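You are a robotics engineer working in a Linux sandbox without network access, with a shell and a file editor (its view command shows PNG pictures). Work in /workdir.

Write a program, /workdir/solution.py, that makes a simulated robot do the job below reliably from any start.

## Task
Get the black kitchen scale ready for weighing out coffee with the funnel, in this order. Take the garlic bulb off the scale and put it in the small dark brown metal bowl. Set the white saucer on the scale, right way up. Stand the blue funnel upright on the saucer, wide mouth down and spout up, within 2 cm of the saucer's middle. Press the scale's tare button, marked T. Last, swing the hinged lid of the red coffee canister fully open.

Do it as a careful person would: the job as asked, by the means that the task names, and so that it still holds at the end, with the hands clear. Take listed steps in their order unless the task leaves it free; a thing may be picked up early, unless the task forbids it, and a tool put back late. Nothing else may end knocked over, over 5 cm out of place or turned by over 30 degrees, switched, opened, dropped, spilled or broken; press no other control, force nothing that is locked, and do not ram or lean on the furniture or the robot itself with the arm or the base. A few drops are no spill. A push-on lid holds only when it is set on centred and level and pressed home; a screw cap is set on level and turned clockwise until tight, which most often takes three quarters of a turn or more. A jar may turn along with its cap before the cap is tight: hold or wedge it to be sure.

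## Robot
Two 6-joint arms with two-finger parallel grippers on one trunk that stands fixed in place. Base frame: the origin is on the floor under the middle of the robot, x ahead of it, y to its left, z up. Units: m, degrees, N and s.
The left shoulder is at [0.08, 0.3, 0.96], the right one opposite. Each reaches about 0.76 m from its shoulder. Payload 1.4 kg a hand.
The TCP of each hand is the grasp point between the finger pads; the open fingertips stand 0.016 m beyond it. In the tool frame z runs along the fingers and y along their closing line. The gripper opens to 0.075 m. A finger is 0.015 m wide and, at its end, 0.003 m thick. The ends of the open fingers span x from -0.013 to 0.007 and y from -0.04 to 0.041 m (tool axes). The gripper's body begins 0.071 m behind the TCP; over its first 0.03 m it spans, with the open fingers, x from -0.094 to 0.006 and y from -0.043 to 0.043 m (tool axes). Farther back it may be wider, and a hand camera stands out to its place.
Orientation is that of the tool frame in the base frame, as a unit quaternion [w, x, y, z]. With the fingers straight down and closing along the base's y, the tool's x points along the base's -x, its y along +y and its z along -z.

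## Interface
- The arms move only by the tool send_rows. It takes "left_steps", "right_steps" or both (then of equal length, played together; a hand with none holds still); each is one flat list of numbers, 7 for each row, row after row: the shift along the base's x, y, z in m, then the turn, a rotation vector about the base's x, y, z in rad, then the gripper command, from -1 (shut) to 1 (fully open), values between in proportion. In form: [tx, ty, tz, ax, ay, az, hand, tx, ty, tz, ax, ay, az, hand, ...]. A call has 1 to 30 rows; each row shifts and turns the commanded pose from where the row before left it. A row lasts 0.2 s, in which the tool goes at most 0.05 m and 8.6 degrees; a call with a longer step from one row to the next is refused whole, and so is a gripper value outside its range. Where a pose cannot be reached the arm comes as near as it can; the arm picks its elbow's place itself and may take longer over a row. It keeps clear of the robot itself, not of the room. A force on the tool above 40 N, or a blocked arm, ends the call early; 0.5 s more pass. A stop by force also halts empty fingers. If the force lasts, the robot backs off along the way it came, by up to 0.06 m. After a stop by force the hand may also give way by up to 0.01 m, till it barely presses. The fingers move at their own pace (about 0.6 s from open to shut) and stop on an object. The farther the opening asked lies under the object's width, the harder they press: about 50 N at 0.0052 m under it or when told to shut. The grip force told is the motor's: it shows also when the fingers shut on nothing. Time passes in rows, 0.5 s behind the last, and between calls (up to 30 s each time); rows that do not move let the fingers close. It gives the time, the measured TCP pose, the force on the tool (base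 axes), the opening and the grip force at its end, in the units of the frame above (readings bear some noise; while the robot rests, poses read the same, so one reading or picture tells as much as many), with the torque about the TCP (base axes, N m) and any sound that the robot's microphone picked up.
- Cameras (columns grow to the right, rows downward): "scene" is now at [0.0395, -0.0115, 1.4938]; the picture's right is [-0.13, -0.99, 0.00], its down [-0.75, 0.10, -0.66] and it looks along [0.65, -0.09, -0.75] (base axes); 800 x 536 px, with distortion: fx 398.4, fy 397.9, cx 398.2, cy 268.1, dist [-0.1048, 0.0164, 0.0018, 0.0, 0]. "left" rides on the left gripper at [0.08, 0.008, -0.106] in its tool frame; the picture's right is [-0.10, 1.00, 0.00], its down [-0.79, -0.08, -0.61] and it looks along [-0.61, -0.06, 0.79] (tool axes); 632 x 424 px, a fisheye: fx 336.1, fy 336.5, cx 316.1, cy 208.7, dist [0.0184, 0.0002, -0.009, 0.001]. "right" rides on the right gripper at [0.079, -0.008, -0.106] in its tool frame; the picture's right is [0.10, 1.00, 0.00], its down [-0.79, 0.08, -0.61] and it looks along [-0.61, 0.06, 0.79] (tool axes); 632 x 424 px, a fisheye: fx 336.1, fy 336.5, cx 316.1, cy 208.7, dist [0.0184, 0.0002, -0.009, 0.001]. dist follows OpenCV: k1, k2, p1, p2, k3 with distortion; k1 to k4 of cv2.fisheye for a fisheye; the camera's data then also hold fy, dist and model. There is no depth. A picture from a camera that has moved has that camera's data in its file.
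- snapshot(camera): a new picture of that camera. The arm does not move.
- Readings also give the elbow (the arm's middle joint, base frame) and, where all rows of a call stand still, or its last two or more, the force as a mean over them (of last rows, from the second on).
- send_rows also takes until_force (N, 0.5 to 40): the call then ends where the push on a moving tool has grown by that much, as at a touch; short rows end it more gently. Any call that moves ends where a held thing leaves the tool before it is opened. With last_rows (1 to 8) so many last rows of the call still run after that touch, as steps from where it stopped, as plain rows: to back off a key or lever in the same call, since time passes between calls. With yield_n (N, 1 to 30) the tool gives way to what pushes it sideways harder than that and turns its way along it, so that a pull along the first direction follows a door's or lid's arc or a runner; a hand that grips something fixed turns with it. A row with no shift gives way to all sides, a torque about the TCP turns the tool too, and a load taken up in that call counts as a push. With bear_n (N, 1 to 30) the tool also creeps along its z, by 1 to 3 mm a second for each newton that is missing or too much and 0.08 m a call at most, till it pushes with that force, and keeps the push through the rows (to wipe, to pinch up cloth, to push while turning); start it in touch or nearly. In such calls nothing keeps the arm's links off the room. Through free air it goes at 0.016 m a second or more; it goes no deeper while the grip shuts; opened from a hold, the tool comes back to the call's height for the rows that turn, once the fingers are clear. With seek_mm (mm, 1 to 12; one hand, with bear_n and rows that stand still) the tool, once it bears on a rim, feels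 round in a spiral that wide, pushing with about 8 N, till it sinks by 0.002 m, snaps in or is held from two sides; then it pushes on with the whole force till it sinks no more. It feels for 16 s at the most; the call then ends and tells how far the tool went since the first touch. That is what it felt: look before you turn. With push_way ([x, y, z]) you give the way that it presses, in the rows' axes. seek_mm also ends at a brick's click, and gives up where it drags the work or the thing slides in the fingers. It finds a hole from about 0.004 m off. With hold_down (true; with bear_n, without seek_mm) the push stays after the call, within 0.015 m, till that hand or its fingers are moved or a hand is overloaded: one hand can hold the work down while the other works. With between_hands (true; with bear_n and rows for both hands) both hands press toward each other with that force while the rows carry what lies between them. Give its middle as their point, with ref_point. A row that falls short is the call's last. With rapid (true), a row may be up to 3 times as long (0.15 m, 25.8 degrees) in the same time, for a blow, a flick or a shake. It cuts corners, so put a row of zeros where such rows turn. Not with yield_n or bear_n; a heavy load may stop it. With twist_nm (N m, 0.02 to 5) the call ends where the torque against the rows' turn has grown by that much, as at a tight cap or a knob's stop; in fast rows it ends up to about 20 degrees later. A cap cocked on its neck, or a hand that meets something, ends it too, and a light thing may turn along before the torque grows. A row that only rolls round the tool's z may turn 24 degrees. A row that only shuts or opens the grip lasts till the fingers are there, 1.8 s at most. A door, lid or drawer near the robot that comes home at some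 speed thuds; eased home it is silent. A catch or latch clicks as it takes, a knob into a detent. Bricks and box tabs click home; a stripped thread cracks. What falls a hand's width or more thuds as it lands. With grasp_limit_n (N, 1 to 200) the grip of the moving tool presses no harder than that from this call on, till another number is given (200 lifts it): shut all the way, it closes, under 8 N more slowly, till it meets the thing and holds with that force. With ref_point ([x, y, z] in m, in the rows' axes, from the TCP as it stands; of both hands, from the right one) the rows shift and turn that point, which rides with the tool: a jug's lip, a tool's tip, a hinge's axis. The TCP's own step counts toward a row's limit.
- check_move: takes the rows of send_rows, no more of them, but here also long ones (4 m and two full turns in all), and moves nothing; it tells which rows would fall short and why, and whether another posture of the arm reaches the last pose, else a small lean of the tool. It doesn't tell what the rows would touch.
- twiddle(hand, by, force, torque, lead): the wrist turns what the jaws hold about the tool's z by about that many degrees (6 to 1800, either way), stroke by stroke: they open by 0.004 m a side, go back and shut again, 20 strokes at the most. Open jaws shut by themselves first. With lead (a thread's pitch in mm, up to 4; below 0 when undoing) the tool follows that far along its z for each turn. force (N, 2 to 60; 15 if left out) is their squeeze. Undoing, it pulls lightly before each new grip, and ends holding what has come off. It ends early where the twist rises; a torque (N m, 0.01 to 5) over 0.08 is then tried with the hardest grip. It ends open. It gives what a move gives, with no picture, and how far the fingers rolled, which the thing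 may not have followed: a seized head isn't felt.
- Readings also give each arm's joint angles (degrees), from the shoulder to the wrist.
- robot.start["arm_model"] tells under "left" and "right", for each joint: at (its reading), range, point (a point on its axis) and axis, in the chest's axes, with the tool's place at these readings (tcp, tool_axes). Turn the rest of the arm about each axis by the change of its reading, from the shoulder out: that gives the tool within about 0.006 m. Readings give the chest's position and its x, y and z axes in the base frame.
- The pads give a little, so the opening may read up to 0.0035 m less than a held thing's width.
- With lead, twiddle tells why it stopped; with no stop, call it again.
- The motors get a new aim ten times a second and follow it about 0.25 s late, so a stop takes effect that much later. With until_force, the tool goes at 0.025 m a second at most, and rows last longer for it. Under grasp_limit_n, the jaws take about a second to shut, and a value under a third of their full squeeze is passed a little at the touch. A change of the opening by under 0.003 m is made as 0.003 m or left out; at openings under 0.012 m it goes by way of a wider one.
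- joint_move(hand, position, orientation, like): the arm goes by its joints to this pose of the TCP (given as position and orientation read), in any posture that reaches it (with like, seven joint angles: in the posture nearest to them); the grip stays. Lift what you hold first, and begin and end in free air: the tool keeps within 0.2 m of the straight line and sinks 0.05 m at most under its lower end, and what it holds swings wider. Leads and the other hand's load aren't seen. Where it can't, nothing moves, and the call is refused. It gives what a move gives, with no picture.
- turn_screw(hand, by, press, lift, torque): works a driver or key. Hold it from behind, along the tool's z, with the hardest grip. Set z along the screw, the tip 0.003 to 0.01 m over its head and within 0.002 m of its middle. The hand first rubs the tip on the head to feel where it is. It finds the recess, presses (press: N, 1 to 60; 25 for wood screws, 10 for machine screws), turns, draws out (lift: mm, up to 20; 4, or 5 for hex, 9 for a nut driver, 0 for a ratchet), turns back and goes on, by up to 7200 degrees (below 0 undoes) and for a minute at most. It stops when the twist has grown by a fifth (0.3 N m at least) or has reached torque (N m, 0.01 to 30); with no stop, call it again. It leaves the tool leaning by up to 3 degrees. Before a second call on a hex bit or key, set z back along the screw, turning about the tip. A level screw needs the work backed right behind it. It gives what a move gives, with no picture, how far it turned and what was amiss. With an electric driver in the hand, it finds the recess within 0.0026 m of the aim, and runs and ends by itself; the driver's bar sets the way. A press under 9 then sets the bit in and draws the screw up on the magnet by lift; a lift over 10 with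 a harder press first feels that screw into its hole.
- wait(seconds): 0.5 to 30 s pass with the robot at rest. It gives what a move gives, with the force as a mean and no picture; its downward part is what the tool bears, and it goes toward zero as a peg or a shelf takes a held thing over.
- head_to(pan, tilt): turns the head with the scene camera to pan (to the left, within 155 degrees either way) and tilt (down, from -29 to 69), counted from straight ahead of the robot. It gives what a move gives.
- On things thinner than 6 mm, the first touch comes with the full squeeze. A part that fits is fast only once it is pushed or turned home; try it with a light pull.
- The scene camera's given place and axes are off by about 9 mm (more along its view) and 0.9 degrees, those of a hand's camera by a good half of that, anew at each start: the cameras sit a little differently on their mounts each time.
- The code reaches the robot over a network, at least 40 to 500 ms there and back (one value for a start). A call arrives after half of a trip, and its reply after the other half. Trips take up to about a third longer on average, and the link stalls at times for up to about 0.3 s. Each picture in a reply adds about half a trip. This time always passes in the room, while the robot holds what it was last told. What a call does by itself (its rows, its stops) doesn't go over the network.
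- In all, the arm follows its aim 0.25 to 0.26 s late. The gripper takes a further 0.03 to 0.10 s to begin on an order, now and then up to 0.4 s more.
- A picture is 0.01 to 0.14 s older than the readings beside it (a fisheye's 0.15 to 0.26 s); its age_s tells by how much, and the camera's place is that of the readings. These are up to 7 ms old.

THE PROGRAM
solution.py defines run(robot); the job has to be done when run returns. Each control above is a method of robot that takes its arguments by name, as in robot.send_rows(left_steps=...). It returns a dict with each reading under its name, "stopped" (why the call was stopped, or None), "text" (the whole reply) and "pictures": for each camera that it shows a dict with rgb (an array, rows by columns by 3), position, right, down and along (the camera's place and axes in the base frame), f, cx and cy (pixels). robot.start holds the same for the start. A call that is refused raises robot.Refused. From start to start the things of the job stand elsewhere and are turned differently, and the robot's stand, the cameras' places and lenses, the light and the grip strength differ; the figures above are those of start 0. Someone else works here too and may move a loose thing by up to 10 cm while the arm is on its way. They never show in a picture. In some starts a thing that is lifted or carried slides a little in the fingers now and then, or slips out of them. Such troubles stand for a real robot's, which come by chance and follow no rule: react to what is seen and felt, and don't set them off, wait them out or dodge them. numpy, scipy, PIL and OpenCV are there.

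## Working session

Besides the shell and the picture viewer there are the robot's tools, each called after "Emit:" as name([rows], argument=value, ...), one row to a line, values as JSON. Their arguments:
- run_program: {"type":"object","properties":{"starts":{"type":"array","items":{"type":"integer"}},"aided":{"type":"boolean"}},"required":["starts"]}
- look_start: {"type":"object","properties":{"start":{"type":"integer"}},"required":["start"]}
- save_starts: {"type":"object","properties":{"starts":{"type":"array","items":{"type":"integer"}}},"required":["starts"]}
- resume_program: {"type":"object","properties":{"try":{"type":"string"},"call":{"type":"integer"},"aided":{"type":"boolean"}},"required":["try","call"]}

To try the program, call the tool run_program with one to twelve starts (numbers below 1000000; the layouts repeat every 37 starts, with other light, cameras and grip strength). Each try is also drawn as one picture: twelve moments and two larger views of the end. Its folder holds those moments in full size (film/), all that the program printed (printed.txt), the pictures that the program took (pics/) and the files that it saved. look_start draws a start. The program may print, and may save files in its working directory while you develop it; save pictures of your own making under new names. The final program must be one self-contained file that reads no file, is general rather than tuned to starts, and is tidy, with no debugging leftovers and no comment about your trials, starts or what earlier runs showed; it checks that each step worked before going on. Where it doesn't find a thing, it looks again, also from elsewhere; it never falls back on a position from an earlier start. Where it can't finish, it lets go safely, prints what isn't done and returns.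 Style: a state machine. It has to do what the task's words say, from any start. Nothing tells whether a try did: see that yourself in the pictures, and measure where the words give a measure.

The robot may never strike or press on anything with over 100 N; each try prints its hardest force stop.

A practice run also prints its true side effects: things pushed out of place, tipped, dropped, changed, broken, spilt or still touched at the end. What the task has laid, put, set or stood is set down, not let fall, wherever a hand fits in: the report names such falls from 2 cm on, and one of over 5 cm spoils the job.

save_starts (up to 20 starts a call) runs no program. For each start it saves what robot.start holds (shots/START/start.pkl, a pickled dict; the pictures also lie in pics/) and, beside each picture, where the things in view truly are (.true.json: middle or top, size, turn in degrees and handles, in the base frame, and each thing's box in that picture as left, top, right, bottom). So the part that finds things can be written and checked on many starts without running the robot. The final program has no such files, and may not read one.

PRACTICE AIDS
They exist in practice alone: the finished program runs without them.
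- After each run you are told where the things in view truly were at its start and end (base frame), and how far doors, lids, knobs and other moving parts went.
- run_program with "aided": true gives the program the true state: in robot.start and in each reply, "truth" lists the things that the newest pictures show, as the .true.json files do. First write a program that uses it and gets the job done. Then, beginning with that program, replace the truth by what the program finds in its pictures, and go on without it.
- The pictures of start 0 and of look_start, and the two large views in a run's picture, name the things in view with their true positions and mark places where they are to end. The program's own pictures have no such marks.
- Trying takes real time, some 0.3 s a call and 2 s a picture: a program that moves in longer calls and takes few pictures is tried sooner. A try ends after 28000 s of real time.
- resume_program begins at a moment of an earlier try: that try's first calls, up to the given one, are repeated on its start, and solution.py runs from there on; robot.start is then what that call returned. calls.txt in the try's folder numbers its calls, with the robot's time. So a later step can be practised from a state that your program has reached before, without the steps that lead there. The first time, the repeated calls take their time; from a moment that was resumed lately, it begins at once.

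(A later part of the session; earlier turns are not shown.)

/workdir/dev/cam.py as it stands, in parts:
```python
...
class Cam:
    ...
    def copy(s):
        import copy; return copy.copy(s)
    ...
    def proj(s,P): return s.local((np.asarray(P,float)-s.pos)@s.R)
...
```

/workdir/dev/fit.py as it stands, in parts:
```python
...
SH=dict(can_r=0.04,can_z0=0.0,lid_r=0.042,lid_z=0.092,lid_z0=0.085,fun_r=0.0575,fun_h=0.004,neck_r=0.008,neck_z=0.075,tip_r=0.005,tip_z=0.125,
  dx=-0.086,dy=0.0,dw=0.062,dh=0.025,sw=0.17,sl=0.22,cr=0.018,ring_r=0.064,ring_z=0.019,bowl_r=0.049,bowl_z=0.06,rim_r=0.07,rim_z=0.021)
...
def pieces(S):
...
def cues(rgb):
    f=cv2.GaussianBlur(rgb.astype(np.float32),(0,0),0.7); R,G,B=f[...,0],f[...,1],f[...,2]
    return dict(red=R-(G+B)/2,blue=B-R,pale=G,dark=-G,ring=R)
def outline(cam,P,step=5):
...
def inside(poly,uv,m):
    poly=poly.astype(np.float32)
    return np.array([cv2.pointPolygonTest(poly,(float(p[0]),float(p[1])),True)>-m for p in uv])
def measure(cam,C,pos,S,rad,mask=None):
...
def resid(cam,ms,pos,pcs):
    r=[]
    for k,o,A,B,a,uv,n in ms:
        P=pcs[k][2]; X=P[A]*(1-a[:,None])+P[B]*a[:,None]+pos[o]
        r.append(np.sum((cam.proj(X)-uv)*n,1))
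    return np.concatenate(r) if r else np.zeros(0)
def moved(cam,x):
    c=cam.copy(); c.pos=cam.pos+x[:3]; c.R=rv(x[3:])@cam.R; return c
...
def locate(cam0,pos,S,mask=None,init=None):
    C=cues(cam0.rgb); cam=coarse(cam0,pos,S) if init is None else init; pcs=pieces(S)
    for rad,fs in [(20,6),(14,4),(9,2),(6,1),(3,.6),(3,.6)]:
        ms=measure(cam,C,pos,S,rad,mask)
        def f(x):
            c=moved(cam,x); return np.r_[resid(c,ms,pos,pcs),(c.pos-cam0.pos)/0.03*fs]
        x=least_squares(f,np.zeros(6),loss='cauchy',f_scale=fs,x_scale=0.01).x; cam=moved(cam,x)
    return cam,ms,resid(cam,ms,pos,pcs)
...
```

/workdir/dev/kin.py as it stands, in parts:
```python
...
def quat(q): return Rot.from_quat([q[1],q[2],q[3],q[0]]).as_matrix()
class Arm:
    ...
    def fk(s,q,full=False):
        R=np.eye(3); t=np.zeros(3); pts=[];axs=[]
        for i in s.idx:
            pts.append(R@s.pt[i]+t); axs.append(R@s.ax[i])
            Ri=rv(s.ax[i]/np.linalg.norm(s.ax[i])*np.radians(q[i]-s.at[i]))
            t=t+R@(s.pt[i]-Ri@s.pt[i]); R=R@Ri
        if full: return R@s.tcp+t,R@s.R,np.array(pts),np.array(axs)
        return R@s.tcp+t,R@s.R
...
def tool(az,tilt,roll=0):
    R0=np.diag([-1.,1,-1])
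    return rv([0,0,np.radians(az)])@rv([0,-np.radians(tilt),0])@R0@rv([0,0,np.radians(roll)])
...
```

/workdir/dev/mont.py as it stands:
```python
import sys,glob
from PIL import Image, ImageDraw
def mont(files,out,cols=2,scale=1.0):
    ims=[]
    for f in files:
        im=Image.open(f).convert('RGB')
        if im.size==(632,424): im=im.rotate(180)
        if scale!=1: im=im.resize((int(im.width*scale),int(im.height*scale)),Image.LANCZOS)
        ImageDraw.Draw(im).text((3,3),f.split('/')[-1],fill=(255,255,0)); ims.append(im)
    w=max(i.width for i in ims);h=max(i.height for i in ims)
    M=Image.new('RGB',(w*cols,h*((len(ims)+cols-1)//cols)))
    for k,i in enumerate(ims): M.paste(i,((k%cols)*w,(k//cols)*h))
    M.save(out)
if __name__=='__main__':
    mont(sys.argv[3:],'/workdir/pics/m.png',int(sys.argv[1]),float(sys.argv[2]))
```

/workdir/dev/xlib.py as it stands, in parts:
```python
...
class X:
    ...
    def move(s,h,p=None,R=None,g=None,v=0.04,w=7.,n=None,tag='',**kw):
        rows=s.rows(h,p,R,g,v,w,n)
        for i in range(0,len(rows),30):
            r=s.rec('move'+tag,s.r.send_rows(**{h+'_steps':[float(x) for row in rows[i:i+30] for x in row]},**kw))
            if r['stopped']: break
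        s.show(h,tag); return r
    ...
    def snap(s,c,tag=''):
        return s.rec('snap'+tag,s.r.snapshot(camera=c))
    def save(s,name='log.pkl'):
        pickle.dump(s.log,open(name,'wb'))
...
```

View /workdir/pics/m.png

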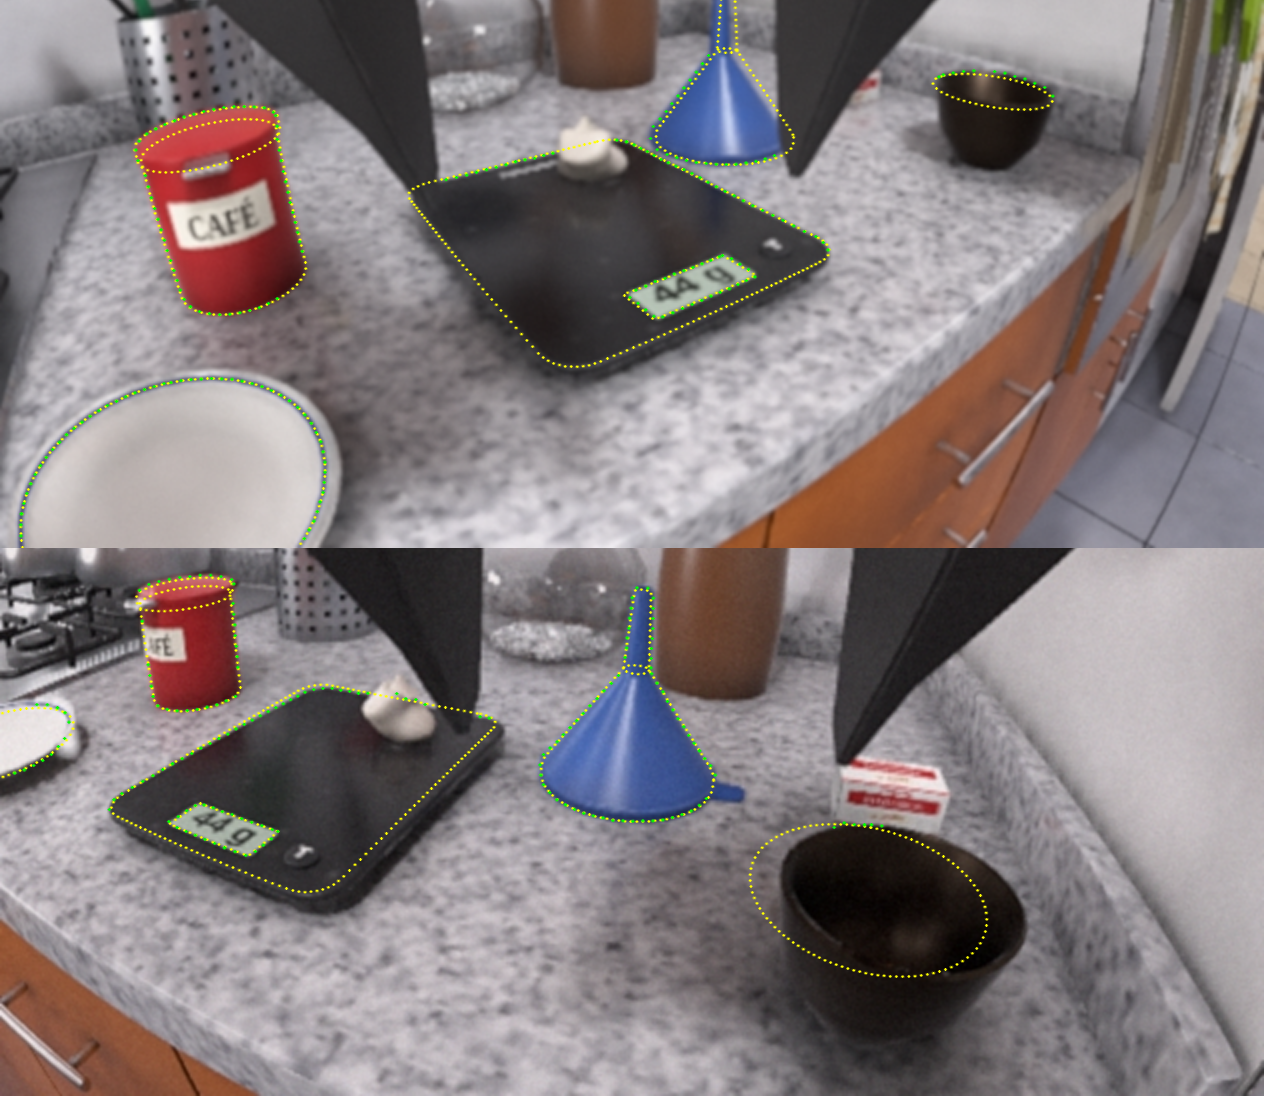

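```bash
cd /workdir/dev; cat > t3.py <<'E'
from fit import *
from scipy.sparse import lil_matrix
out=pickle.load(open('loc.pkl','rb'))
keys=list(out); S=dict(SH); free=[k for k in S if k not in('rim_r','rim_z','sw','sl','lid_z0')]
off={'funnel':np.array([0,0.01,0.]),'bowl':np.zeros(3),'saucer':np.zeros(3)}
def P(k,off): return {o:p+off.get(o,0) for o,p in out[k][3].items()}
cams={}
for k in keys: cams[k]=locate(out[k][0],P(k,off),S,out[k][2])[0]
for it in range(4):
    ms={k:measure(cams[k],cues(cams[k].rgb),P(k,off),S,3,out[k][2]) for k in keys}
    def unpack(g):
        S2=dict(S); S2.update({n:S[n]+g[i] for i,n in enumerate(free)}); o2=dict(off); o2['funnel']=off['funnel']+np.r_[g[-2:],0]; return S2,o2
    ng=len(free)+2; Hs=np.eye(ng)*1e3; bs=np.zeros(ng); st={}
    pg=[(pieces(unpack(e*1e-5)[0]),unpack(e*1e-5)[1]) for e in np.eye(ng)]; p0=pieces(S); allr=[]
    for k in keys:
        r=resid(cams[k],ms[k],P(k,off),p0); allr.append(r)
        if len(r)<60 or np.median(abs(r))>0.8: continue
        w=1/(1+(r/0.6)**2)
        Jc=np.array([(resid(moved(cams[k],e*1e-5),ms[k],P(k,off),p0)-r)/1e-5 for e in np.eye(6)]).T
        Jg=np.array([(resid(cams[k],ms[k],P(k,o2),pc)-r)/1e-5 for pc,o2 in pg]).T
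        A=np.linalg.inv(Jc.T@(Jc*w[:,None])+np.eye(6)*100); Bm=Jc.T@(Jg*w[:,None]); bc=Jc.T@(w*r)
        Hs+=Jg.T@(Jg*w[:,None])-Bm.T@A@Bm; bs+=Jg.T@(w*r)-Bm.T@A@bc; st[k]=(A,Bm,bc)
    g=-np.linalg.solve(Hs,bs)
    for k,(A,Bm,bc) in st.items(): cams[k]=moved(cams[k],-A@(bc+Bm@g))
    S,off=unpack(g); print(np.median(abs(np.concatenate(allr))),len(st))
    for k in keys: cams[k]=locate(out[k][0],P(k,off),S,out[k][2],cams[k] if k in st else None)[0]
print({k:round(float(v),4) for k,v in S.items()},off)
res={}
for k in keys:
    c,ms,r=locate(out[k][0],P(k,off),S,out[k][2],cams[k]); res[k]=(out[k][0],c,len(r),np.median(abs(r)),out[k][4],sorted({m[1] for m in ms}))
pickle.dump(res,open('loc2.pkl','wb'))
E
time python3 t3.py
```

```text
0.3367478623872815 88
0.22219905256548175 88
0.2077095583019521 88
0.20420163869252894 88
{'can_r': 0.0394, 'can_z0': 0.0018, 'lid_r': 0.0411, 'lid_z': 0.094, 'lid_z0': 0.085, 'fun_r': 0.0553, 'fun_h': 0.0075, 'neck_r': 0.0083, 'neck_z': 0.0724, 'tip_r': 0.0057, 'tip_z': 0.1248, 'dx': -0.085, 'dy': -0.0009, 'dw': 0.0612, 'dh': 0.0251, 'sw': 0.17, 'sl': 0.22, 'cr': 0.0222, 'ring_r': 0.0642, 'ring_z': 0.0212, 'bowl_r': 0.0486, 'bowl_z': 0.0602, 'rim_r': 0.07, 'rim_z': 0.021} {'funnel': array([0.    , 0.0092, 0.    ]), 'bowl': array([0., 0., 0.]), 'saucer': array([0., 0., 0.])}
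real	0m52.847s
user	0m52.275s
sys	0m0.760s
```

```bash
cd /workdir/dev; cat > t4.py <<'E'
from fit import *
from kin import Arm,quat
res=pickle.load(open('loc2.pkl','rb'))
for run in ('005_start0','005_start1'):
  st=pickle.load(open(f'../runs/{run}/log.pkl','rb'))[0][1]
  for h in ('left','right'):
    arm=Arm(st,h); D=[]
    for k,(c0,c,n,m,r,objs) in res.items():
        if k[:2]!=(run,h) or m>0.4 or len(objs)<3: continue
        p=np.array(r[h+'_position']); R=quat(r[h+'_orientation']); q=np.array(r[h+'_joint angles'])
        pf,Rf,pts,axs=arm.fk(q,True)
        t=R.T@(c0.pos-p); M=R.T@c0.R
        Rt=c.R@M.T; pt=c.pos-Rt@t
        D.append((q,p,R,pts,axs,c0,c,pt-p,Rot.from_matrix(Rt@R.T).as_rotvec(),pf-p))
        if run=='005_start0' and h=='left': print(q[[0,1,3,4,5,6]].round(),'dp',((pt-p)*1e3).round(1),'rot',np.degrees(D[-1][8]).round(1),'tool',np.degrees(R.T@D[-1][8]).round(1),'fk',((pf-p)*1e3).round(1))
    def design(d,parts):
        q,p,R,pts,axs,c0,c=d[:7]; cols=[]
        J=np.vstack([np.cross(axs,p-pts).T,axs.T])
        if 'mount' in parts: 
            for e in R.T: cols+=[np.r_[e,0,0,0],np.r_[np.cross(e,p-c0.pos),e]]
        if 'joint' in parts: cols+=list(J.T)
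        if 'base' in parts:
            for e in np.eye(3): cols+=[np.r_[e,0,0,0],np.r_[np.cross(e,p-pts[0]),e]]
        if 'grav' in parts:
            com=[(pts[1]+pts[2])/2,(pts[2]+pts[3])/2,pts[4],(pts[5]+p)/2]; mass=[1.4,1.0,0.8,0.7]; first=[1,2,4,5]
            for j in range(1,6):
                tau=sum(axs[j]@np.cross(cm-pts[j],[0,0,-9.8*ms]) for cm,ms,f in zip(com,mass,first) if f>=j); cols.append(J[:,j]*tau*0.3)
        if 'gain' in parts: cols+=list((J*np.radians((q-arm.at)[arm.idx])).T)
        return np.array(cols).T
    W=np.r_[np.ones(3)/1e-3,np.ones(3)/np.radians(0.25)]
    for parts in (['mount'],['mount','joint'],['mount','joint','grav'],['mount','joint','base'],['mount','joint','gain'],['mount','joint','base','grav','gain']):
        A=np.vstack([design(d,parts)*W[:,None] for d in D]); b=np.concatenate([np.r_[d[7],d[8]]*W for d in D])
        x=np.linalg.solve(A.T@A+np.eye(A.shape[1])/0.03**2,A.T@b); e=((b-A@x).reshape(-1,6)/W)
        print(run,h,len(D),parts,'rms mm',(e[:,:3].std(0)*1e3).round(1),'deg',np.degrees(e[:,3:].std(0)).round(2))
        if parts==['mount','joint','grav']: print('     mount',(x[:6:2]*1e3).round(1),np.degrees(x[1:6:2]).round(2),'joint',np.degrees(x[6:]).round(2))
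E
python3 t4.py
```

```text
[ 38.   8.  70.  66. 116.  24.] dp [  2.9   5.3 -13. ] rot [ 2.6  1.8 -0.7] tool [-1.2  1.9  2.3] fk [ 0.1 -0.1  0.2]
[  4.  28.  65.  50.  76. -18.] dp [  3.   -6.2 -11.3] rot [ 1.1  1.4 -0.3] tool [-0.   1.7  0.5] fk [-0.   0.3 -0.5]
[32.  1. 80. 64. 86. -5.] dp [  3.2   0.  -11.9] rot [ 2.1  1.1 -0.5] tool [-0.5  2.2  0.9] fk [-0.2 -0.2 -0.1]
[ 14.  -8. 105.  32.  85.  -4.] dp [  3.9  -3.3 -12.3] rot [ 1.7  1.6 -0.7] tool [-0.1  2.1  1.3] fk [0.2 0.1 0.3]
[ -6. -12.  98.  58.  80.  10.] dp [  3.4  -3.9 -10.2] rot [ 1.2  1.5 -0.7] tool [-0.9  1.5  1.1] fk [-0.1 -0.1  0.1]
[  0. -17. 121.  30.  54.  40.] dp [10.8  2.4 -6.5] rot [ 1.8  2.5 -0.6] tool [-2.6  1.8 -0.1] fk [ 0.2 -0.1  0.3]
[ 26.  13.  84.  49.  90. -93.] dp [  3.5   0.7 -11.3] rot [ 1.8  2.2 -0.7] tool [ 2.8 -0.   0.9] fk [0.4 0.6 0.4]
[30.  6. 85. 57. 89. -2.] dp [  4.    2.2 -11.8] rot [ 2.5  1.  -0.8] tool [-0.9  2.2  1.5] fk [ 0.4  0.4 -0.4]
[ -5.  -8. 110.  32.  76.  -6.] dp [ 3.7 -5.9 -8.4] rot [ 0.7  2.  -0.6] tool [0.1 2.1 0.5] fk [0.2 0.1 0.4]
[ 21. -12. 119.  15.  77.  -8.] dp [  5.5  -2.  -11.9] rot [1.7 1.6 0. ] tool [-0.3  2.3  0.3] fk [0.3 0.2 0.2]
[19.  6. 89. 43. 85. -5.] dp [  4.4   1.7 -12.3] rot [ 1.6  1.1 -0. ] tool [-0.7  1.7  0.7] fk [0.2 0.1 0.3]
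[ 16.  24.  84.  22.  65. -70.] dp [  0.7  -2.8 -14.2] rot [ 1.3  2.4 -0.3] tool [ 2.5  1.1 -0.6] fk [ 0.3  0.3 -0.2]
[ 19.  10. 101.  17.  83.  18.] dp [  7.2  -0.3 -12.7] rot [ 2.1  1.2 -0.3] tool [-1.3  1.7  1.2] fk [ 0.2 -0.3  0.2]
[ 41.   0.  96.  38. 124. -59.] dp [  7.1   1.6 -12. ] rot [ 2.3  1.9 -0.6] tool [1.8 1.  2.3] fk [-0.1  0.8 -0. ]
[ 32.  -7. 102.  51.  92. -60.] dp [  2.9  -0.7 -11.3] rot [ 2.4  1.1 -0.6] tool [1.5 1.8 1.4] fk [-0.1  0.1  0. ]
[ 39.  -7. 104.  46.  94. -22.] dp [  3.9   3.2 -11.3] rot [ 2.5  1.1 -1. ] tool [0.5 2.3 1.7] fk [-0.1 -0.5  0. ]
[ 45.  38.  42.  71. 111.  32.] dp [  7.3   5.8 -13.4] rot [ 2.7  0.3 -1.3] tool [-1.4  0.7  2.5] fk [0.5 0.4 0.5]
[ 1.  1. 86. 63. 84. -9.] dp [ 1.9 -5.3 -8.7] rot [ 0.9  1.7 -0.5] tool [-0.2  1.9  0.7] fk [-0.1 -0.4  0.1]
[  3. -13. 132.   3.  73. -91.] dp [  5.5  -5.3 -12.4] rot [0.5 2.4 0.1] tool [ 2.4  0.2 -0.5] fk [-0.  -0.2 -0.1]
[ 22. -32. 134.  25.  68. -40.] dp [  4.8  -2.  -13.8] rot [ 1.9  1.  -0.4] tool [0.9 1.9 0.6] fk [0.3 0.1 0.1]
[ 8. 16. 82. 47. 86. 23.] dp [ 2.3 -2.8 -9.4] rot [ 1.5  1.5 -0.9] tool [-1.1  1.4  1.4] fk [ 0.   0.5 -0.3]
005_start0 left 21 ['mount'] rms mm [2.7 4.  2.3] deg [0.75 1.08 0.63]
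005_start0 left 21 ['mount', 'joint'] rms mm [1.7 3.1 2. ] deg [0.32 0.43 0.31]
005_start0 left 21 ['mount', 'joint', 'grav'] rms mm [1.6 3.1 1.7] deg [0.3  0.41 0.31]
     mount [-0.8 -0.7 10.4] [-0.03 -0.38  0.65] joint [-0.12  1.47 -0.51  1.53  0.48 -0.66 -0.15 -0.46  3.    0.32  2.55]
005_start0 left 21 ['mount', 'joint', 'base'] rms mm [1.5 1.8 1.5] deg [0.27 0.4  0.35]
005_start0 left 21 ['mount', 'joint', 'gain'] rms mm [1.5 2.  1.8] deg [0.27 0.4  0.39]
005_start0 left 21 ['mount', 'joint', 'base', 'grav', 'gain'] rms mm [1.3 1.6 1.4] deg [0.23 0.38 0.3 ]
005_start0 right 22 ['mount'] rms mm [1.6 2.4 1.9] deg [0.29 0.46 0.52]
005_start0 right 22 ['mount', 'joint'] rms mm [1.1 1.7 1.9] deg [0.21 0.23 0.44]
005_start0 right 22 ['mount', 'joint', 'grav'] rms mm [1.  1.8 1.3] deg [0.21 0.29 0.42]
     mount [-5.4  7.5 -0.4] [ 0.17 -0.13  1.36] joint [-0.78 -1.42  1.81 -0.86 -1.21  1.97  0.25 -0.21 -0.2   1.31  1.3 ]
005_start0 right 22 ['mount', 'joint', 'base'] rms mm [0.9 1.6 1.1] deg [0.17 0.22 0.39]
005_start0 right 22 ['mount', 'joint', 'gain'] rms mm [1.  1.6 1.3] deg [0.22 0.29 0.4 ]
005_start0 right 22 ['mount', 'joint', 'base', 'grav', 'gain'] rms mm [1.  1.3 1. ] deg [0.16 0.19 0.32]
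005_start1 left 21 ['mount'] rms mm [1.3 1.4 1.6] deg [0.32 0.34 0.25]
005_start1 left 21 ['mount', 'joint'] rms mm [1.  0.9 1.5] deg [0.22 0.12 0.23]
005_start1 left 21 ['mount', 'joint', 'grav'] rms mm [1.  0.9 0.9] deg [0.2  0.15 0.21]
     mount [ 1.7 -8.3  1. ] [-0.24 -0.25 -1.33] joint [-0.52 -0.96  2.58 -0.6  -1.08  1.21  0.21 -1.05  1.18  0.36  0.77]
005_start1 left 21 ['mount', 'joint', 'base'] rms mm [0.6 0.5 0.5] deg [0.13 0.12 0.21]
005_start1 left 21 ['mount', 'joint', 'gain'] rms mm [0.9 0.7 0.9] deg [0.2  0.17 0.23]
005_start1 left 21 ['mount', 'joint', 'base', 'grav', 'gain'] rms mm [0.5 0.5 0.4] deg [0.1  0.1  0.16]
005_start1 right 22 ['mount'] rms mm [2.3 2.1 3.1] deg [0.58 1.41 0.61]
005_start1 right 22 ['mount', 'joint'] rms mm [1.4 1.9 2.6] deg [0.25 0.31 0.18]
005_start1 right 22 ['mount', 'joint', 'grav'] rms mm [1.3 1.9 1.7] deg [0.2  0.29 0.18]
     mount [-2.3  4.8  3.2] [-0.24 -0.15 -0.81] joint [-0.72 -2.35  3.92 -2.36 -3.01 -0.48  0.43 -1.23  1.26  2.74 -0.07]
005_start1 right 22 ['mount', 'joint', 'base'] rms mm [0.8 1.1 1.3] deg [0.13 0.29 0.21]
005_start1 right 22 ['mount', 'joint', 'gain'] rms mm [1.2 1.3 1.6] deg [0.19 0.31 0.29]
005_start1 right 22 ['mount', 'joint', 'base', 'grav', 'gain'] rms mm [0.7 1.1 1.2] deg [0.1  0.26 0.19]
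```

```bash
cd /workdir && cat > solution.py <<'E'
import sys,os
sys.path.insert(0,'/workdir/dev')
from xlib import *
def run(robot):
    x=X(robot); x.quiet=1
    for h,s in (('left',1),('right',-1)):
        x.move(h,[0.28,0.3*s,1.06],tool(0,20))
    for h,s in (('left',1),('right',-1)):
        x.move(h,[0.45,0.25*s,1.15],tool(0,60))
        for g in (1,0.4,-0.2,-1,1):
            x.move(h,g=g,n=4); x.snap(h,'g')
    x.move('left',[0.52,0.08,1.1],tool(0,45))
    x.move('right',[0.47,-0.03,1.15],tool(50,80,-90))
    x.snap('right'); x.snap('left'); x.snap('scene')
    x.move('left',g=-1,n=4)
    x.snap('right')
    x.move('left',[0.52,0.08,1.1],tool(0,45,90),g=0)
    x.snap('right'); x.snap('scene')
    x.move('left',[0.52,0.08,1.1],tool(0,45,-90),g=0)
    x.snap('right'); x.snap('scene')
    x.save()
E
```

```text
(no output)
```

Emit:
run_program(starts=[0])

```text
start 0: the program ran to its end; ended at 41 s after 37 calls; force stops 0; side effects: none; picture: runs/006_start0/film.png
truly, at the start (base frame, m): garlic middle [0.637, 0.076, 0.936], turned -56.0 degrees; copper bowl middle [0.524, -0.221, 0.93], turned 85.0 degrees; saucer middle [0.51, 0.262, 0.911], turned -78.0 degrees; kitchen scale pan top [0.648, 0.05, 0.918], turned -90.0 degrees; funnel middle [0.729, -0.134, 0.962], turned -90.0 degrees; kitchen scale tare button middle [0.544, -0.005, 0.919], slid to -0.0 (shut 0.0, open 0.002); coffee canister lid middle [0.708, 0.25, 0.989], turned to -0.0 degrees (shut 0.0, open 105.0); silicone pot grip middle [0.4, -0.492, 1.051], turned -90.0 degrees; silicone pot grip middle [0.4, -0.575, 1.051], turned -90.0 degrees; oven function knob middle [0.441, -0.527, 1.18], turned to 0.0 degrees (shut 0.0, open 120.0); printed tea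 towel middle [0.4, -0.682, 0.968], its own corners [[0.39, -0.624, 0.824], [0.395, -0.733, 0.823], [0.403, -0.736, 0.862], [0.409, -0.625, 0.859]], 6% lying open; coffee canister middle [0.71, 0.25, 0.942], turned -90.0 degrees; kitchen scale middle [0.63, 0.05, 0.909], turned -90.0 degrees; matches box middle [0.73, -0.29, 0.915], turned -90.0 degrees; oven door middle [0.458, -0.697, 0.888], turned to -0.0 degrees (shut 0.0, open 88.0); front right gas knob middle [0.61, 0.6, 0.919], turned to 0.0 degrees (shut 0.0, open 180.0)
truly, at the end (base frame, m): garlic middle [0.637, 0.076, 0.936], turned -56.0 degrees; copper bowl middle [0.524, -0.221, 0.93], turned 85.0 degrees; saucer middle [0.51, 0.262, 0.911], turned -78.0 degrees; kitchen scale pan top [0.648, 0.05, 0.918], turned -90.0 degrees; funnel middle [0.729, -0.134, 0.962], turned -90.0 degrees; kitchen scale tare button middle [0.544, -0.005, 0.919], slid to -0.0 (shut 0.0, open 0.002); coffee canister lid middle [0.708, 0.25, 0.989], turned to -0.0 degrees (shut 0.0, open 105.0); kitchen scale middle [0.63, 0.05, 0.909], turned -90.0 degrees; coffee canister middle [0.71, 0.25, 0.942], turned -90.0 degrees; spatula middle [0.883, 0.236, 1.039], turned -126.0 degrees; strainer middle [0.65, -0.373, 1.291], turned -90.0 degrees; spatula middle [0.892, 0.296, 1.027], turned -141.0 degrees; wooden spoon middle [0.897, -0.148, 1.05], turned -162.0 degrees; wooden spatula middle [0.944, -0.086, 1.073], turned -154.0 degrees; matches box middle [0.73, -0.29, 0.915], turned -90.0 degrees; salt jar lid middle [0.96, 0.015, 1.066], turned -90.0 degrees
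truly, parts that move: kitchen scale tare button slides from 0 (shut) to 2 (open) mm: -0 at the start, -0 to -0 on the way, -0 at the end; coffee canister lid turns from 0 (shut) to 105 (open) degrees: -0 at the start, -0 to -0 on the way, -0 at the end; oven function knob turns from 0 (shut) to 120 (open) degrees: 0 at the start, 0 to 0 on the way, 0 at the end; oven door turns from 0 (shut) to 88 (open) degrees: -0 at the start, -0 to -0 on the way, -0 at the end; front right gas knob turns from 0 (shut) to 180 (open) degrees: 0 at the start, 0 to 0 on the way, 0 at the end; utensil unit top drawer slides from 0 (shut) to 430 (open) mm: 0 at the start, 0 to 0 on the way, 0 at the end
```

```bash
cd /workdir; ls runs/006_start0/pics/*.png | xargs -n1 basename | tr '\n' ' '; P=runs/006_start0/pics; python3 dev/mont.py 2 1.2 $(ls $P/*_right.png | tail -4) $(ls $P/*_left.png | sed -n '2p;5p')
```

```text
000_left.png 000_right.png 000_scene.png 006_left.png 008_left.png 010_left.png 013_left.png 015_left.png 019_right.png 021_right.png 023_right.png 026_right.png 028_right.png 032_right.png 033_left.png 034_scene.png 036_right.png 039_right.png 040_scene.png 043_right.png 044_scene.png 
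```

View /workdir/pics/m.png

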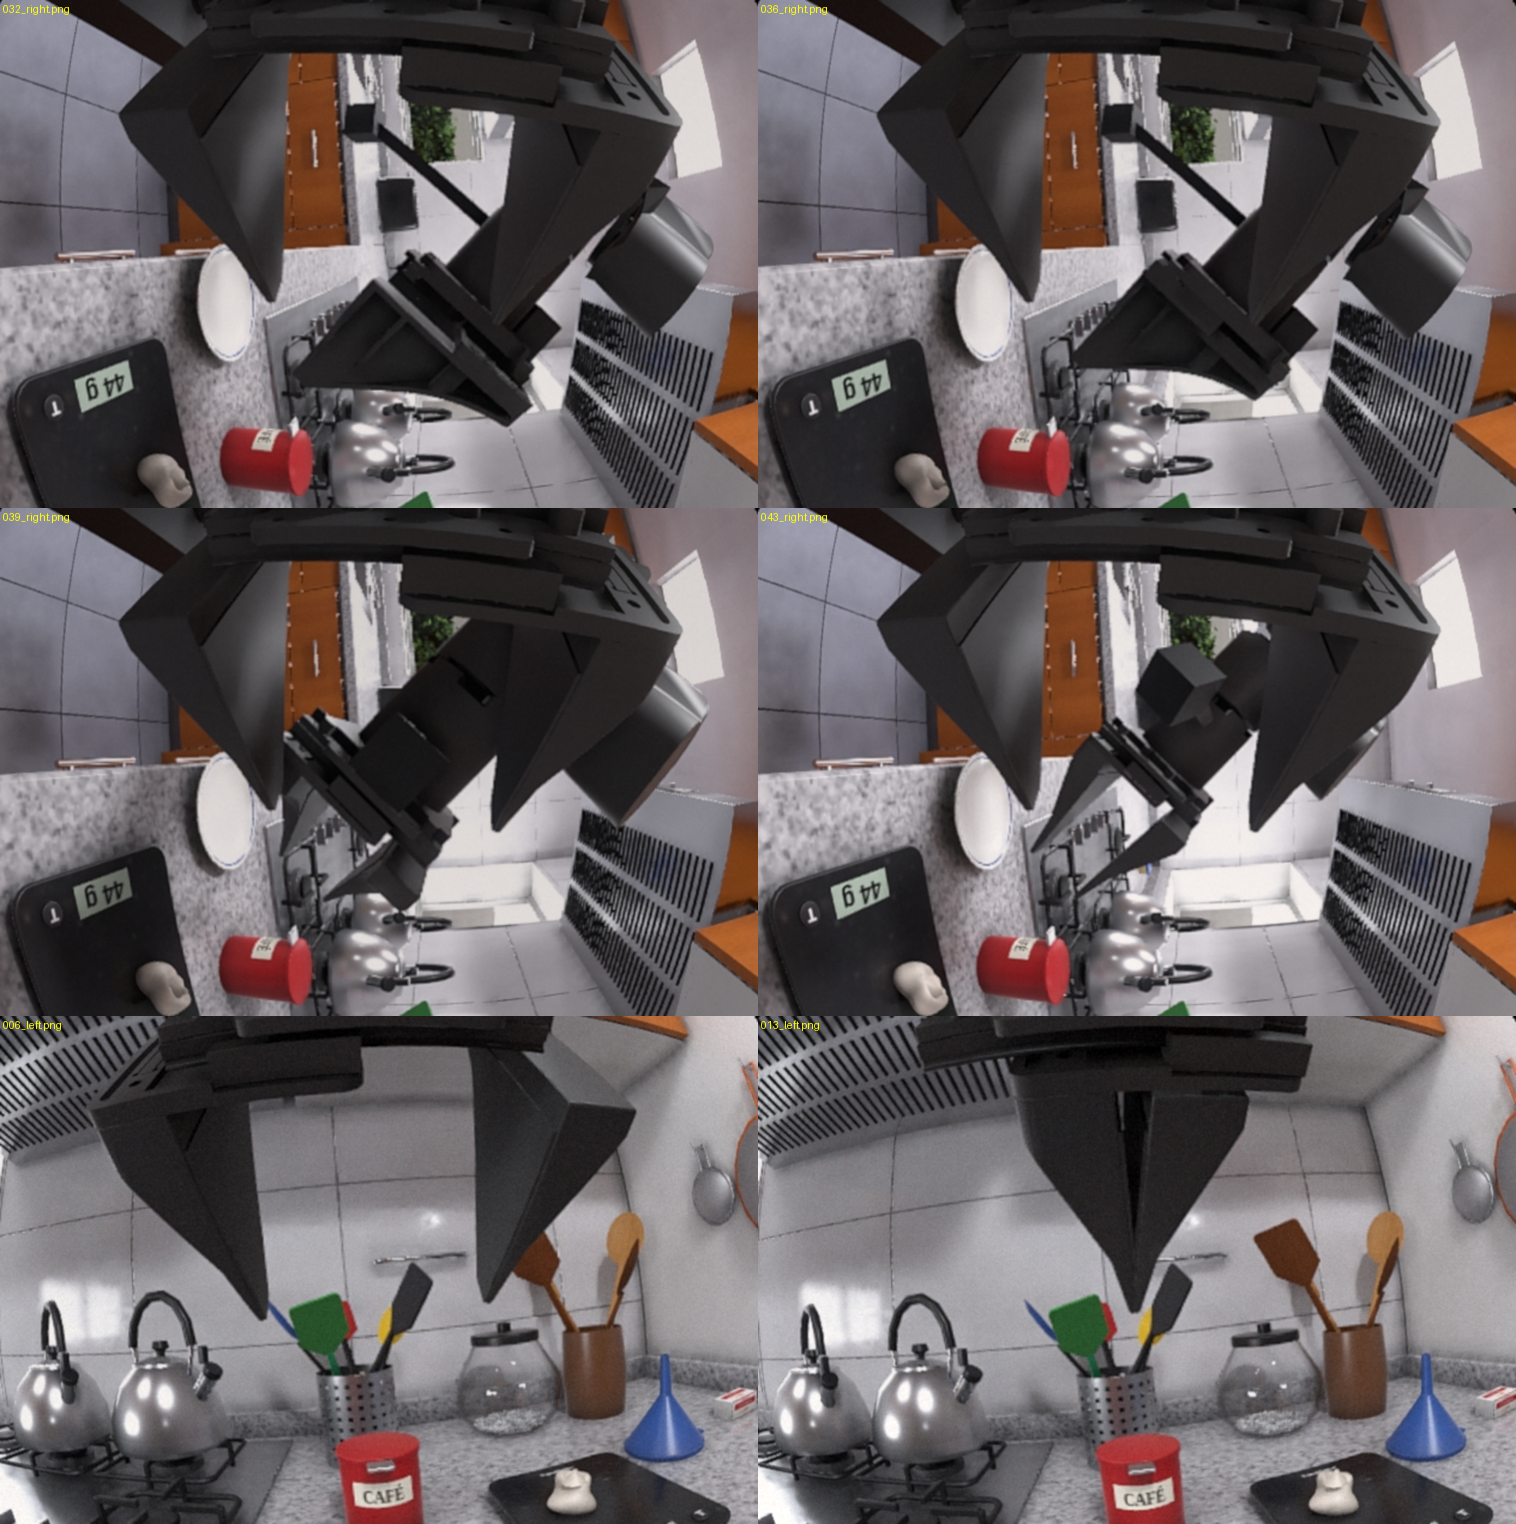

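```bash
cd /workdir/dev; cat > t5.py <<'E'
from fit import *
from kin import quat
ims=[]
for h in ('left','right'):
  T=[]
  for s in range(37):
    st=pickle.load(open(f'../shots/{s}/start.pkl','rb')); c=Cam(st['pictures'][h]); p=np.array(st[h+'_position']); R=quat(st[h+'_orientation'])
    t=R.T@(c.pos-p); M=R.T@c.R
    uv=c.proj(p+np.array([[0.004,-0.039,0.016],[0.004,0.039,0.016]])@R.T)
    T.append(np.r_[t*1e3,np.degrees(Rot.from_matrix(M).as_rotvec()),c.f,c.c,uv.ravel()])
    if s<8:
        im=c.rgb.copy(); im=cv2.resize(im[130:260,170:480],None,fx=1.2,fy=1.2)
        for q in uv: cv2.circle(im,(int((q[0]-170)*1.2),int((q[1]-130)*1.2)),2,(0,255,0),-1)
        ims.append(im)
  T=np.array(T); print(h,T.mean(0).round(2),'\n',T.std(0).round(2))
M=np.vstack([np.hstack(ims[i:i+4]) for i in range(0,16,4)])
a=cv2.imread('../runs/006_start0/pics/032_right.png')[::-1,::-1,::-1][200:370,230:460]; a=cv2.resize(np.uint8(255*(a/255.)**0.6),None,fx=3.2,fy=3.2,interpolation=cv2.INTER_CUBIC)
b=cv2.imread('../runs/006_start0/pics/043_right.png')[::-1,::-1,::-1][160:330,200:430]; b=cv2.resize(np.uint8(255*(b/255.)**0.6),None,fx=3.2,fy=3.2,interpolation=cv2.INTER_CUBIC)
ab=np.hstack([a,b]); ab=np.pad(ab,((0,0),(0,M.shape[1]-ab.shape[1]),(0,0)))
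cv2.imwrite('../pics/m.png',np.vstack([M,ab])[...,::-1])
E
python3 t5.py
```

```text
left [  79.46    7.88 -106.5   -28.46  -31.36   91.8   336.1   336.5   316.1   208.7   227.54  181.71  404.96  166.83] 
 [0.5  0.51 0.18 0.07 0.08 0.08 0.   0.   0.   0.   1.11 1.06 1.2  1.15]
right [  79.39   -7.8  -106.01  -30.58  -27.71   81.1   336.1   336.5   316.1   208.7   226.7   167.32  404.66  182.09] 
 [0.45 0.36 0.42 0.07 0.06 0.06 0.   0.   0.   0.   1.04 1.03 0.82 0.97]
```

View /workdir/pics/m.png

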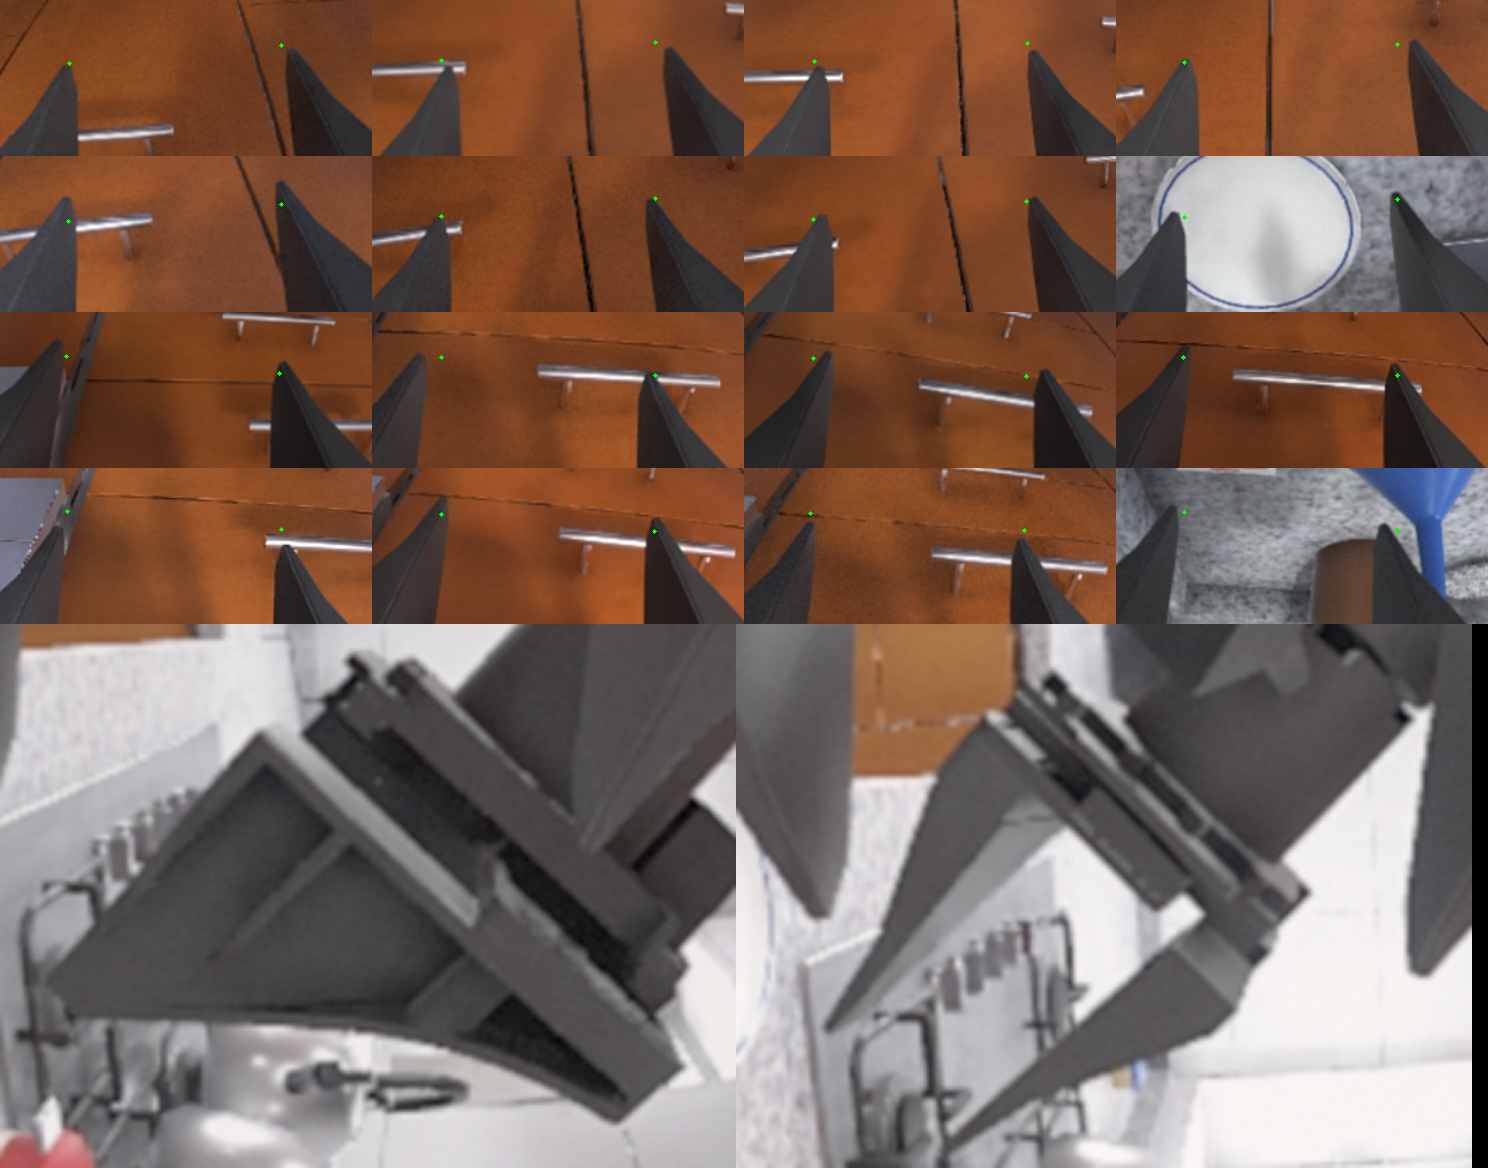

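```bash
cd /workdir/dev; cat > t6.py <<'E'
from fit import *
from kin import quat
from scipy.sparse import lil_matrix
F=dict(x0=0.005,x1=-0.003,t0=0.002,xa=0.007,ta=0.015,xb=-0.048,xc=-0.018,tm=0.005,yb=0.0,xm=0.007)
def finger(F,w,s):
    zt,zm,zb=0.016,0.0,-0.03
    A=[(F['x0'],0,zt),(F['x1'],0,zt),(F['x0'],F['t0'],zt),(F['x1'],F['t0'],zt),(F['xm'],0,zm),(F['xm'],F['tm'],zm),(F['xc'],0,zm)]
    B=A[4:]+[(F['xa'],0,zb),(F['xa'],F['ta'],zb),(F['xb'],F['yb'],zb)]
    return [np.array([(x,s*(w/2+y),z) for x,y,z in P]) for P in (A,B)]
def fp(F,w): return finger(F,w,1)+finger(F,w,-1)
def tcam(r,h):
    c=Cam(r['pictures'][h]); p=np.array(r[h+'_position']); R=quat(r[h+'_orientation']); c.pos=R.T@(c.pos-p); c.R=R.T@c.R; return c
def meas(c,w,F,rad):
    g=-cv2.GaussianBlur(c.rgb[...,0].astype(np.float32),(0,0),0.7); pcs=fp(F,w); outs=[outline(c,P,2.5) for P in pcs]; res=[]
    for k,(A,B,a,X,uv,n) in enumerate(outs):
        ok=X[:,2]>-0.026
        ok&=~((abs(pcs[k][A,2])<1e-6)&(abs(pcs[k][B,2])<1e-6))
        for j,o in enumerate(outs):
            if j!=k: ok&=~inside(o[4],uv,0.5)
        t=np.arange(-rad-2,rad+2.01,0.5); G=uv[:,None]+n[:,None]*t[None,:,None]
        pr=map_coordinates(g,[G[...,1],G[...,0]],order=1,mode='nearest'); sc=pr[:,2:-6]-pr[:,6:-2]
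        i=np.argmax(sc,1); ok&=(i>0)&(i<sc.shape[1]-1); i=np.clip(i,1,sc.shape[1]-2); r=np.arange(len(i))
        y0,y1,y2=sc[r,i-1],sc[r,i],sc[r,i+1]; ok&=y1>15
        d=t[4:-4][i]+0.25*(y0-y2)/np.minimum(y0-2*y1+y2,-1e-6)
        res.append((k,'t',A[ok],B[ok],a[ok],(uv+n*d[:,None])[ok],n[ok]))
    return res
G=[]
for s in range(37):
    st=pickle.load(open(f'../shots/{s}/start.pkl','rb'))
    if s not in(7,8,12,19,34):
      for h in('left','right'): G.append([(tcam(st,h),st[h+'_grip_width'])])
log=pickle.load(open('../runs/006_start0/log.pkl','rb'))
for h in('left','right'): G.append([(tcam(r,h),r[h+'_grip_width']) for t,r in log if t=='snapg' and h in r['pictures']])
print([w for c,w in G[-1]])
X=np.zeros((len(G),6)); pos={'t':np.zeros(3)}; names=list(F); sig=np.r_[[0.004]*3,[np.radians(0.4)]*3]
def rs(g,ms,x,F): return np.concatenate([resid(moved(c,x),m,pos,[(0,0,P) for P in fp(F,w)]) for (c,w),m in zip(g,ms)])
for rad,fs in [(22,5),(15,4),(10,3),(6,2),(4,1),(3,.5),(3,.5),(3,.5),(3,.5)]:
    Hs=np.eye(len(names))/0.005**2*(1 if rad<8 else 1e4); bs=np.zeros(len(names)); st=[]; ar=[]
    for g,x in zip(G,X):
        ms=[meas(moved(c,x),w,F,rad) for c,w in g]; r=rs(g,ms,x,F); w=0.5/fs**2/(1+(r/fs)**2); ar.append(np.median(abs(r)))
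        Jc=np.array([(rs(g,ms,x+e*1e-5,F)-r)/1e-5 for e in np.eye(6)]).T
        Jg=np.array([(rs(g,ms,x,{**F,n:F[n]+1e-5})-r)/1e-5 for n in names]).T
        A=np.linalg.inv(Jc.T@(Jc*w[:,None])+np.diag(1/sig**2)); Bm=Jc.T@(Jg*w[:,None]); bc=Jc.T@(w*r)+x/sig**2
        Hs+=Jg.T@(Jg*w[:,None])-Bm.T@A@Bm; bs+=Jg.T@(w*r)-Bm.T@A@bc; st.append((A,Bm,bc))
    d=-np.linalg.solve(Hs,bs); F={n:F[n]+d[i] for i,n in enumerate(names)}
    for i,(A,Bm,bc) in enumerate(st): X[i]-=A@(bc+Bm@d)
    print(rad,np.median(ar).round(2),np.max(ar).round(2))
print({k:round(float(v),4) for k,v in F.items()})
X2=X*np.r_[[1e3]*3,[57.3]*3]; print(X2[:-2:2].mean(0),X2[1:-2:2].mean(0),X2.std(0)); print(X2[[0,1,2,3,-2,-1]])
ims=[]
for g,x in [(G[-2],X[-2]),(G[-1],X[-1])]:
  for c,w in (g[0],g[3]):
    c=moved(c,x); im=cv2.resize(c.rgb,None,fx=2,fy=2)
    for P in fp(F,w):
        for p in outline(c,P,3)[4]: cv2.circle(im,(int(p[0]*2+1),int(p[1]*2+1)),1,(0,255,0),-1)
    ims.append(im[280:620,260:1000])
cv2.imwrite('../pics/m.png',np.vstack([np.hstack(ims[:2]),np.hstack(ims[2:])])[...,::-1])
E
time python3 t6.py
```

```text
[0.075, 0.053, 0.0301, 0.0, 0.0747]
22 5.14 18.64
15 1.56 6.57
10 1.11 3.9
6 0.87 2.28
4 0.27 1.67
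3 0.24 0.69
3 0.21 0.4
3 0.2 0.4
3 0.2 0.38
{'x0': 0.0067, 'x1': -0.0046, 't0': 0.0029, 'xa': 0.0085, 'ta': 0.0126, 'xb': -0.0468, 'xc': -0.0183, 'tm': 0.0073, 'yb': 0.0022, 'xm': 0.0043}
[ 0.0541 -0.2963  0.6173  0.0739 -0.0152 -0.0341] [ 0.1614 -0.4848  0.7651 -0.0471 -0.0119  0.0402] [4.2919 2.6256 5.2278 0.2517 0.2211 0.2482]
[[-1.0526 -1.2004  7.8957  0.2425 -0.1485 -0.2519]
 [-5.9162  1.9131  4.5045  0.3231 -0.0036 -0.5492]
 [ 2.0793 -3.8047  4.9104 -0.2292 -0.0437  0.251 ]
 [-3.158   5.1519  7.8831 -0.1078 -0.05   -0.0859]
 [-0.3325 -1.1268  8.5941  0.2329 -0.2499 -0.2124]
 [-6.1679  2.7039  4.2674  0.4673  0.0428 -0.4152]]
real	0m3.717s
user	0m3.834s
sys	0m0.084s
```

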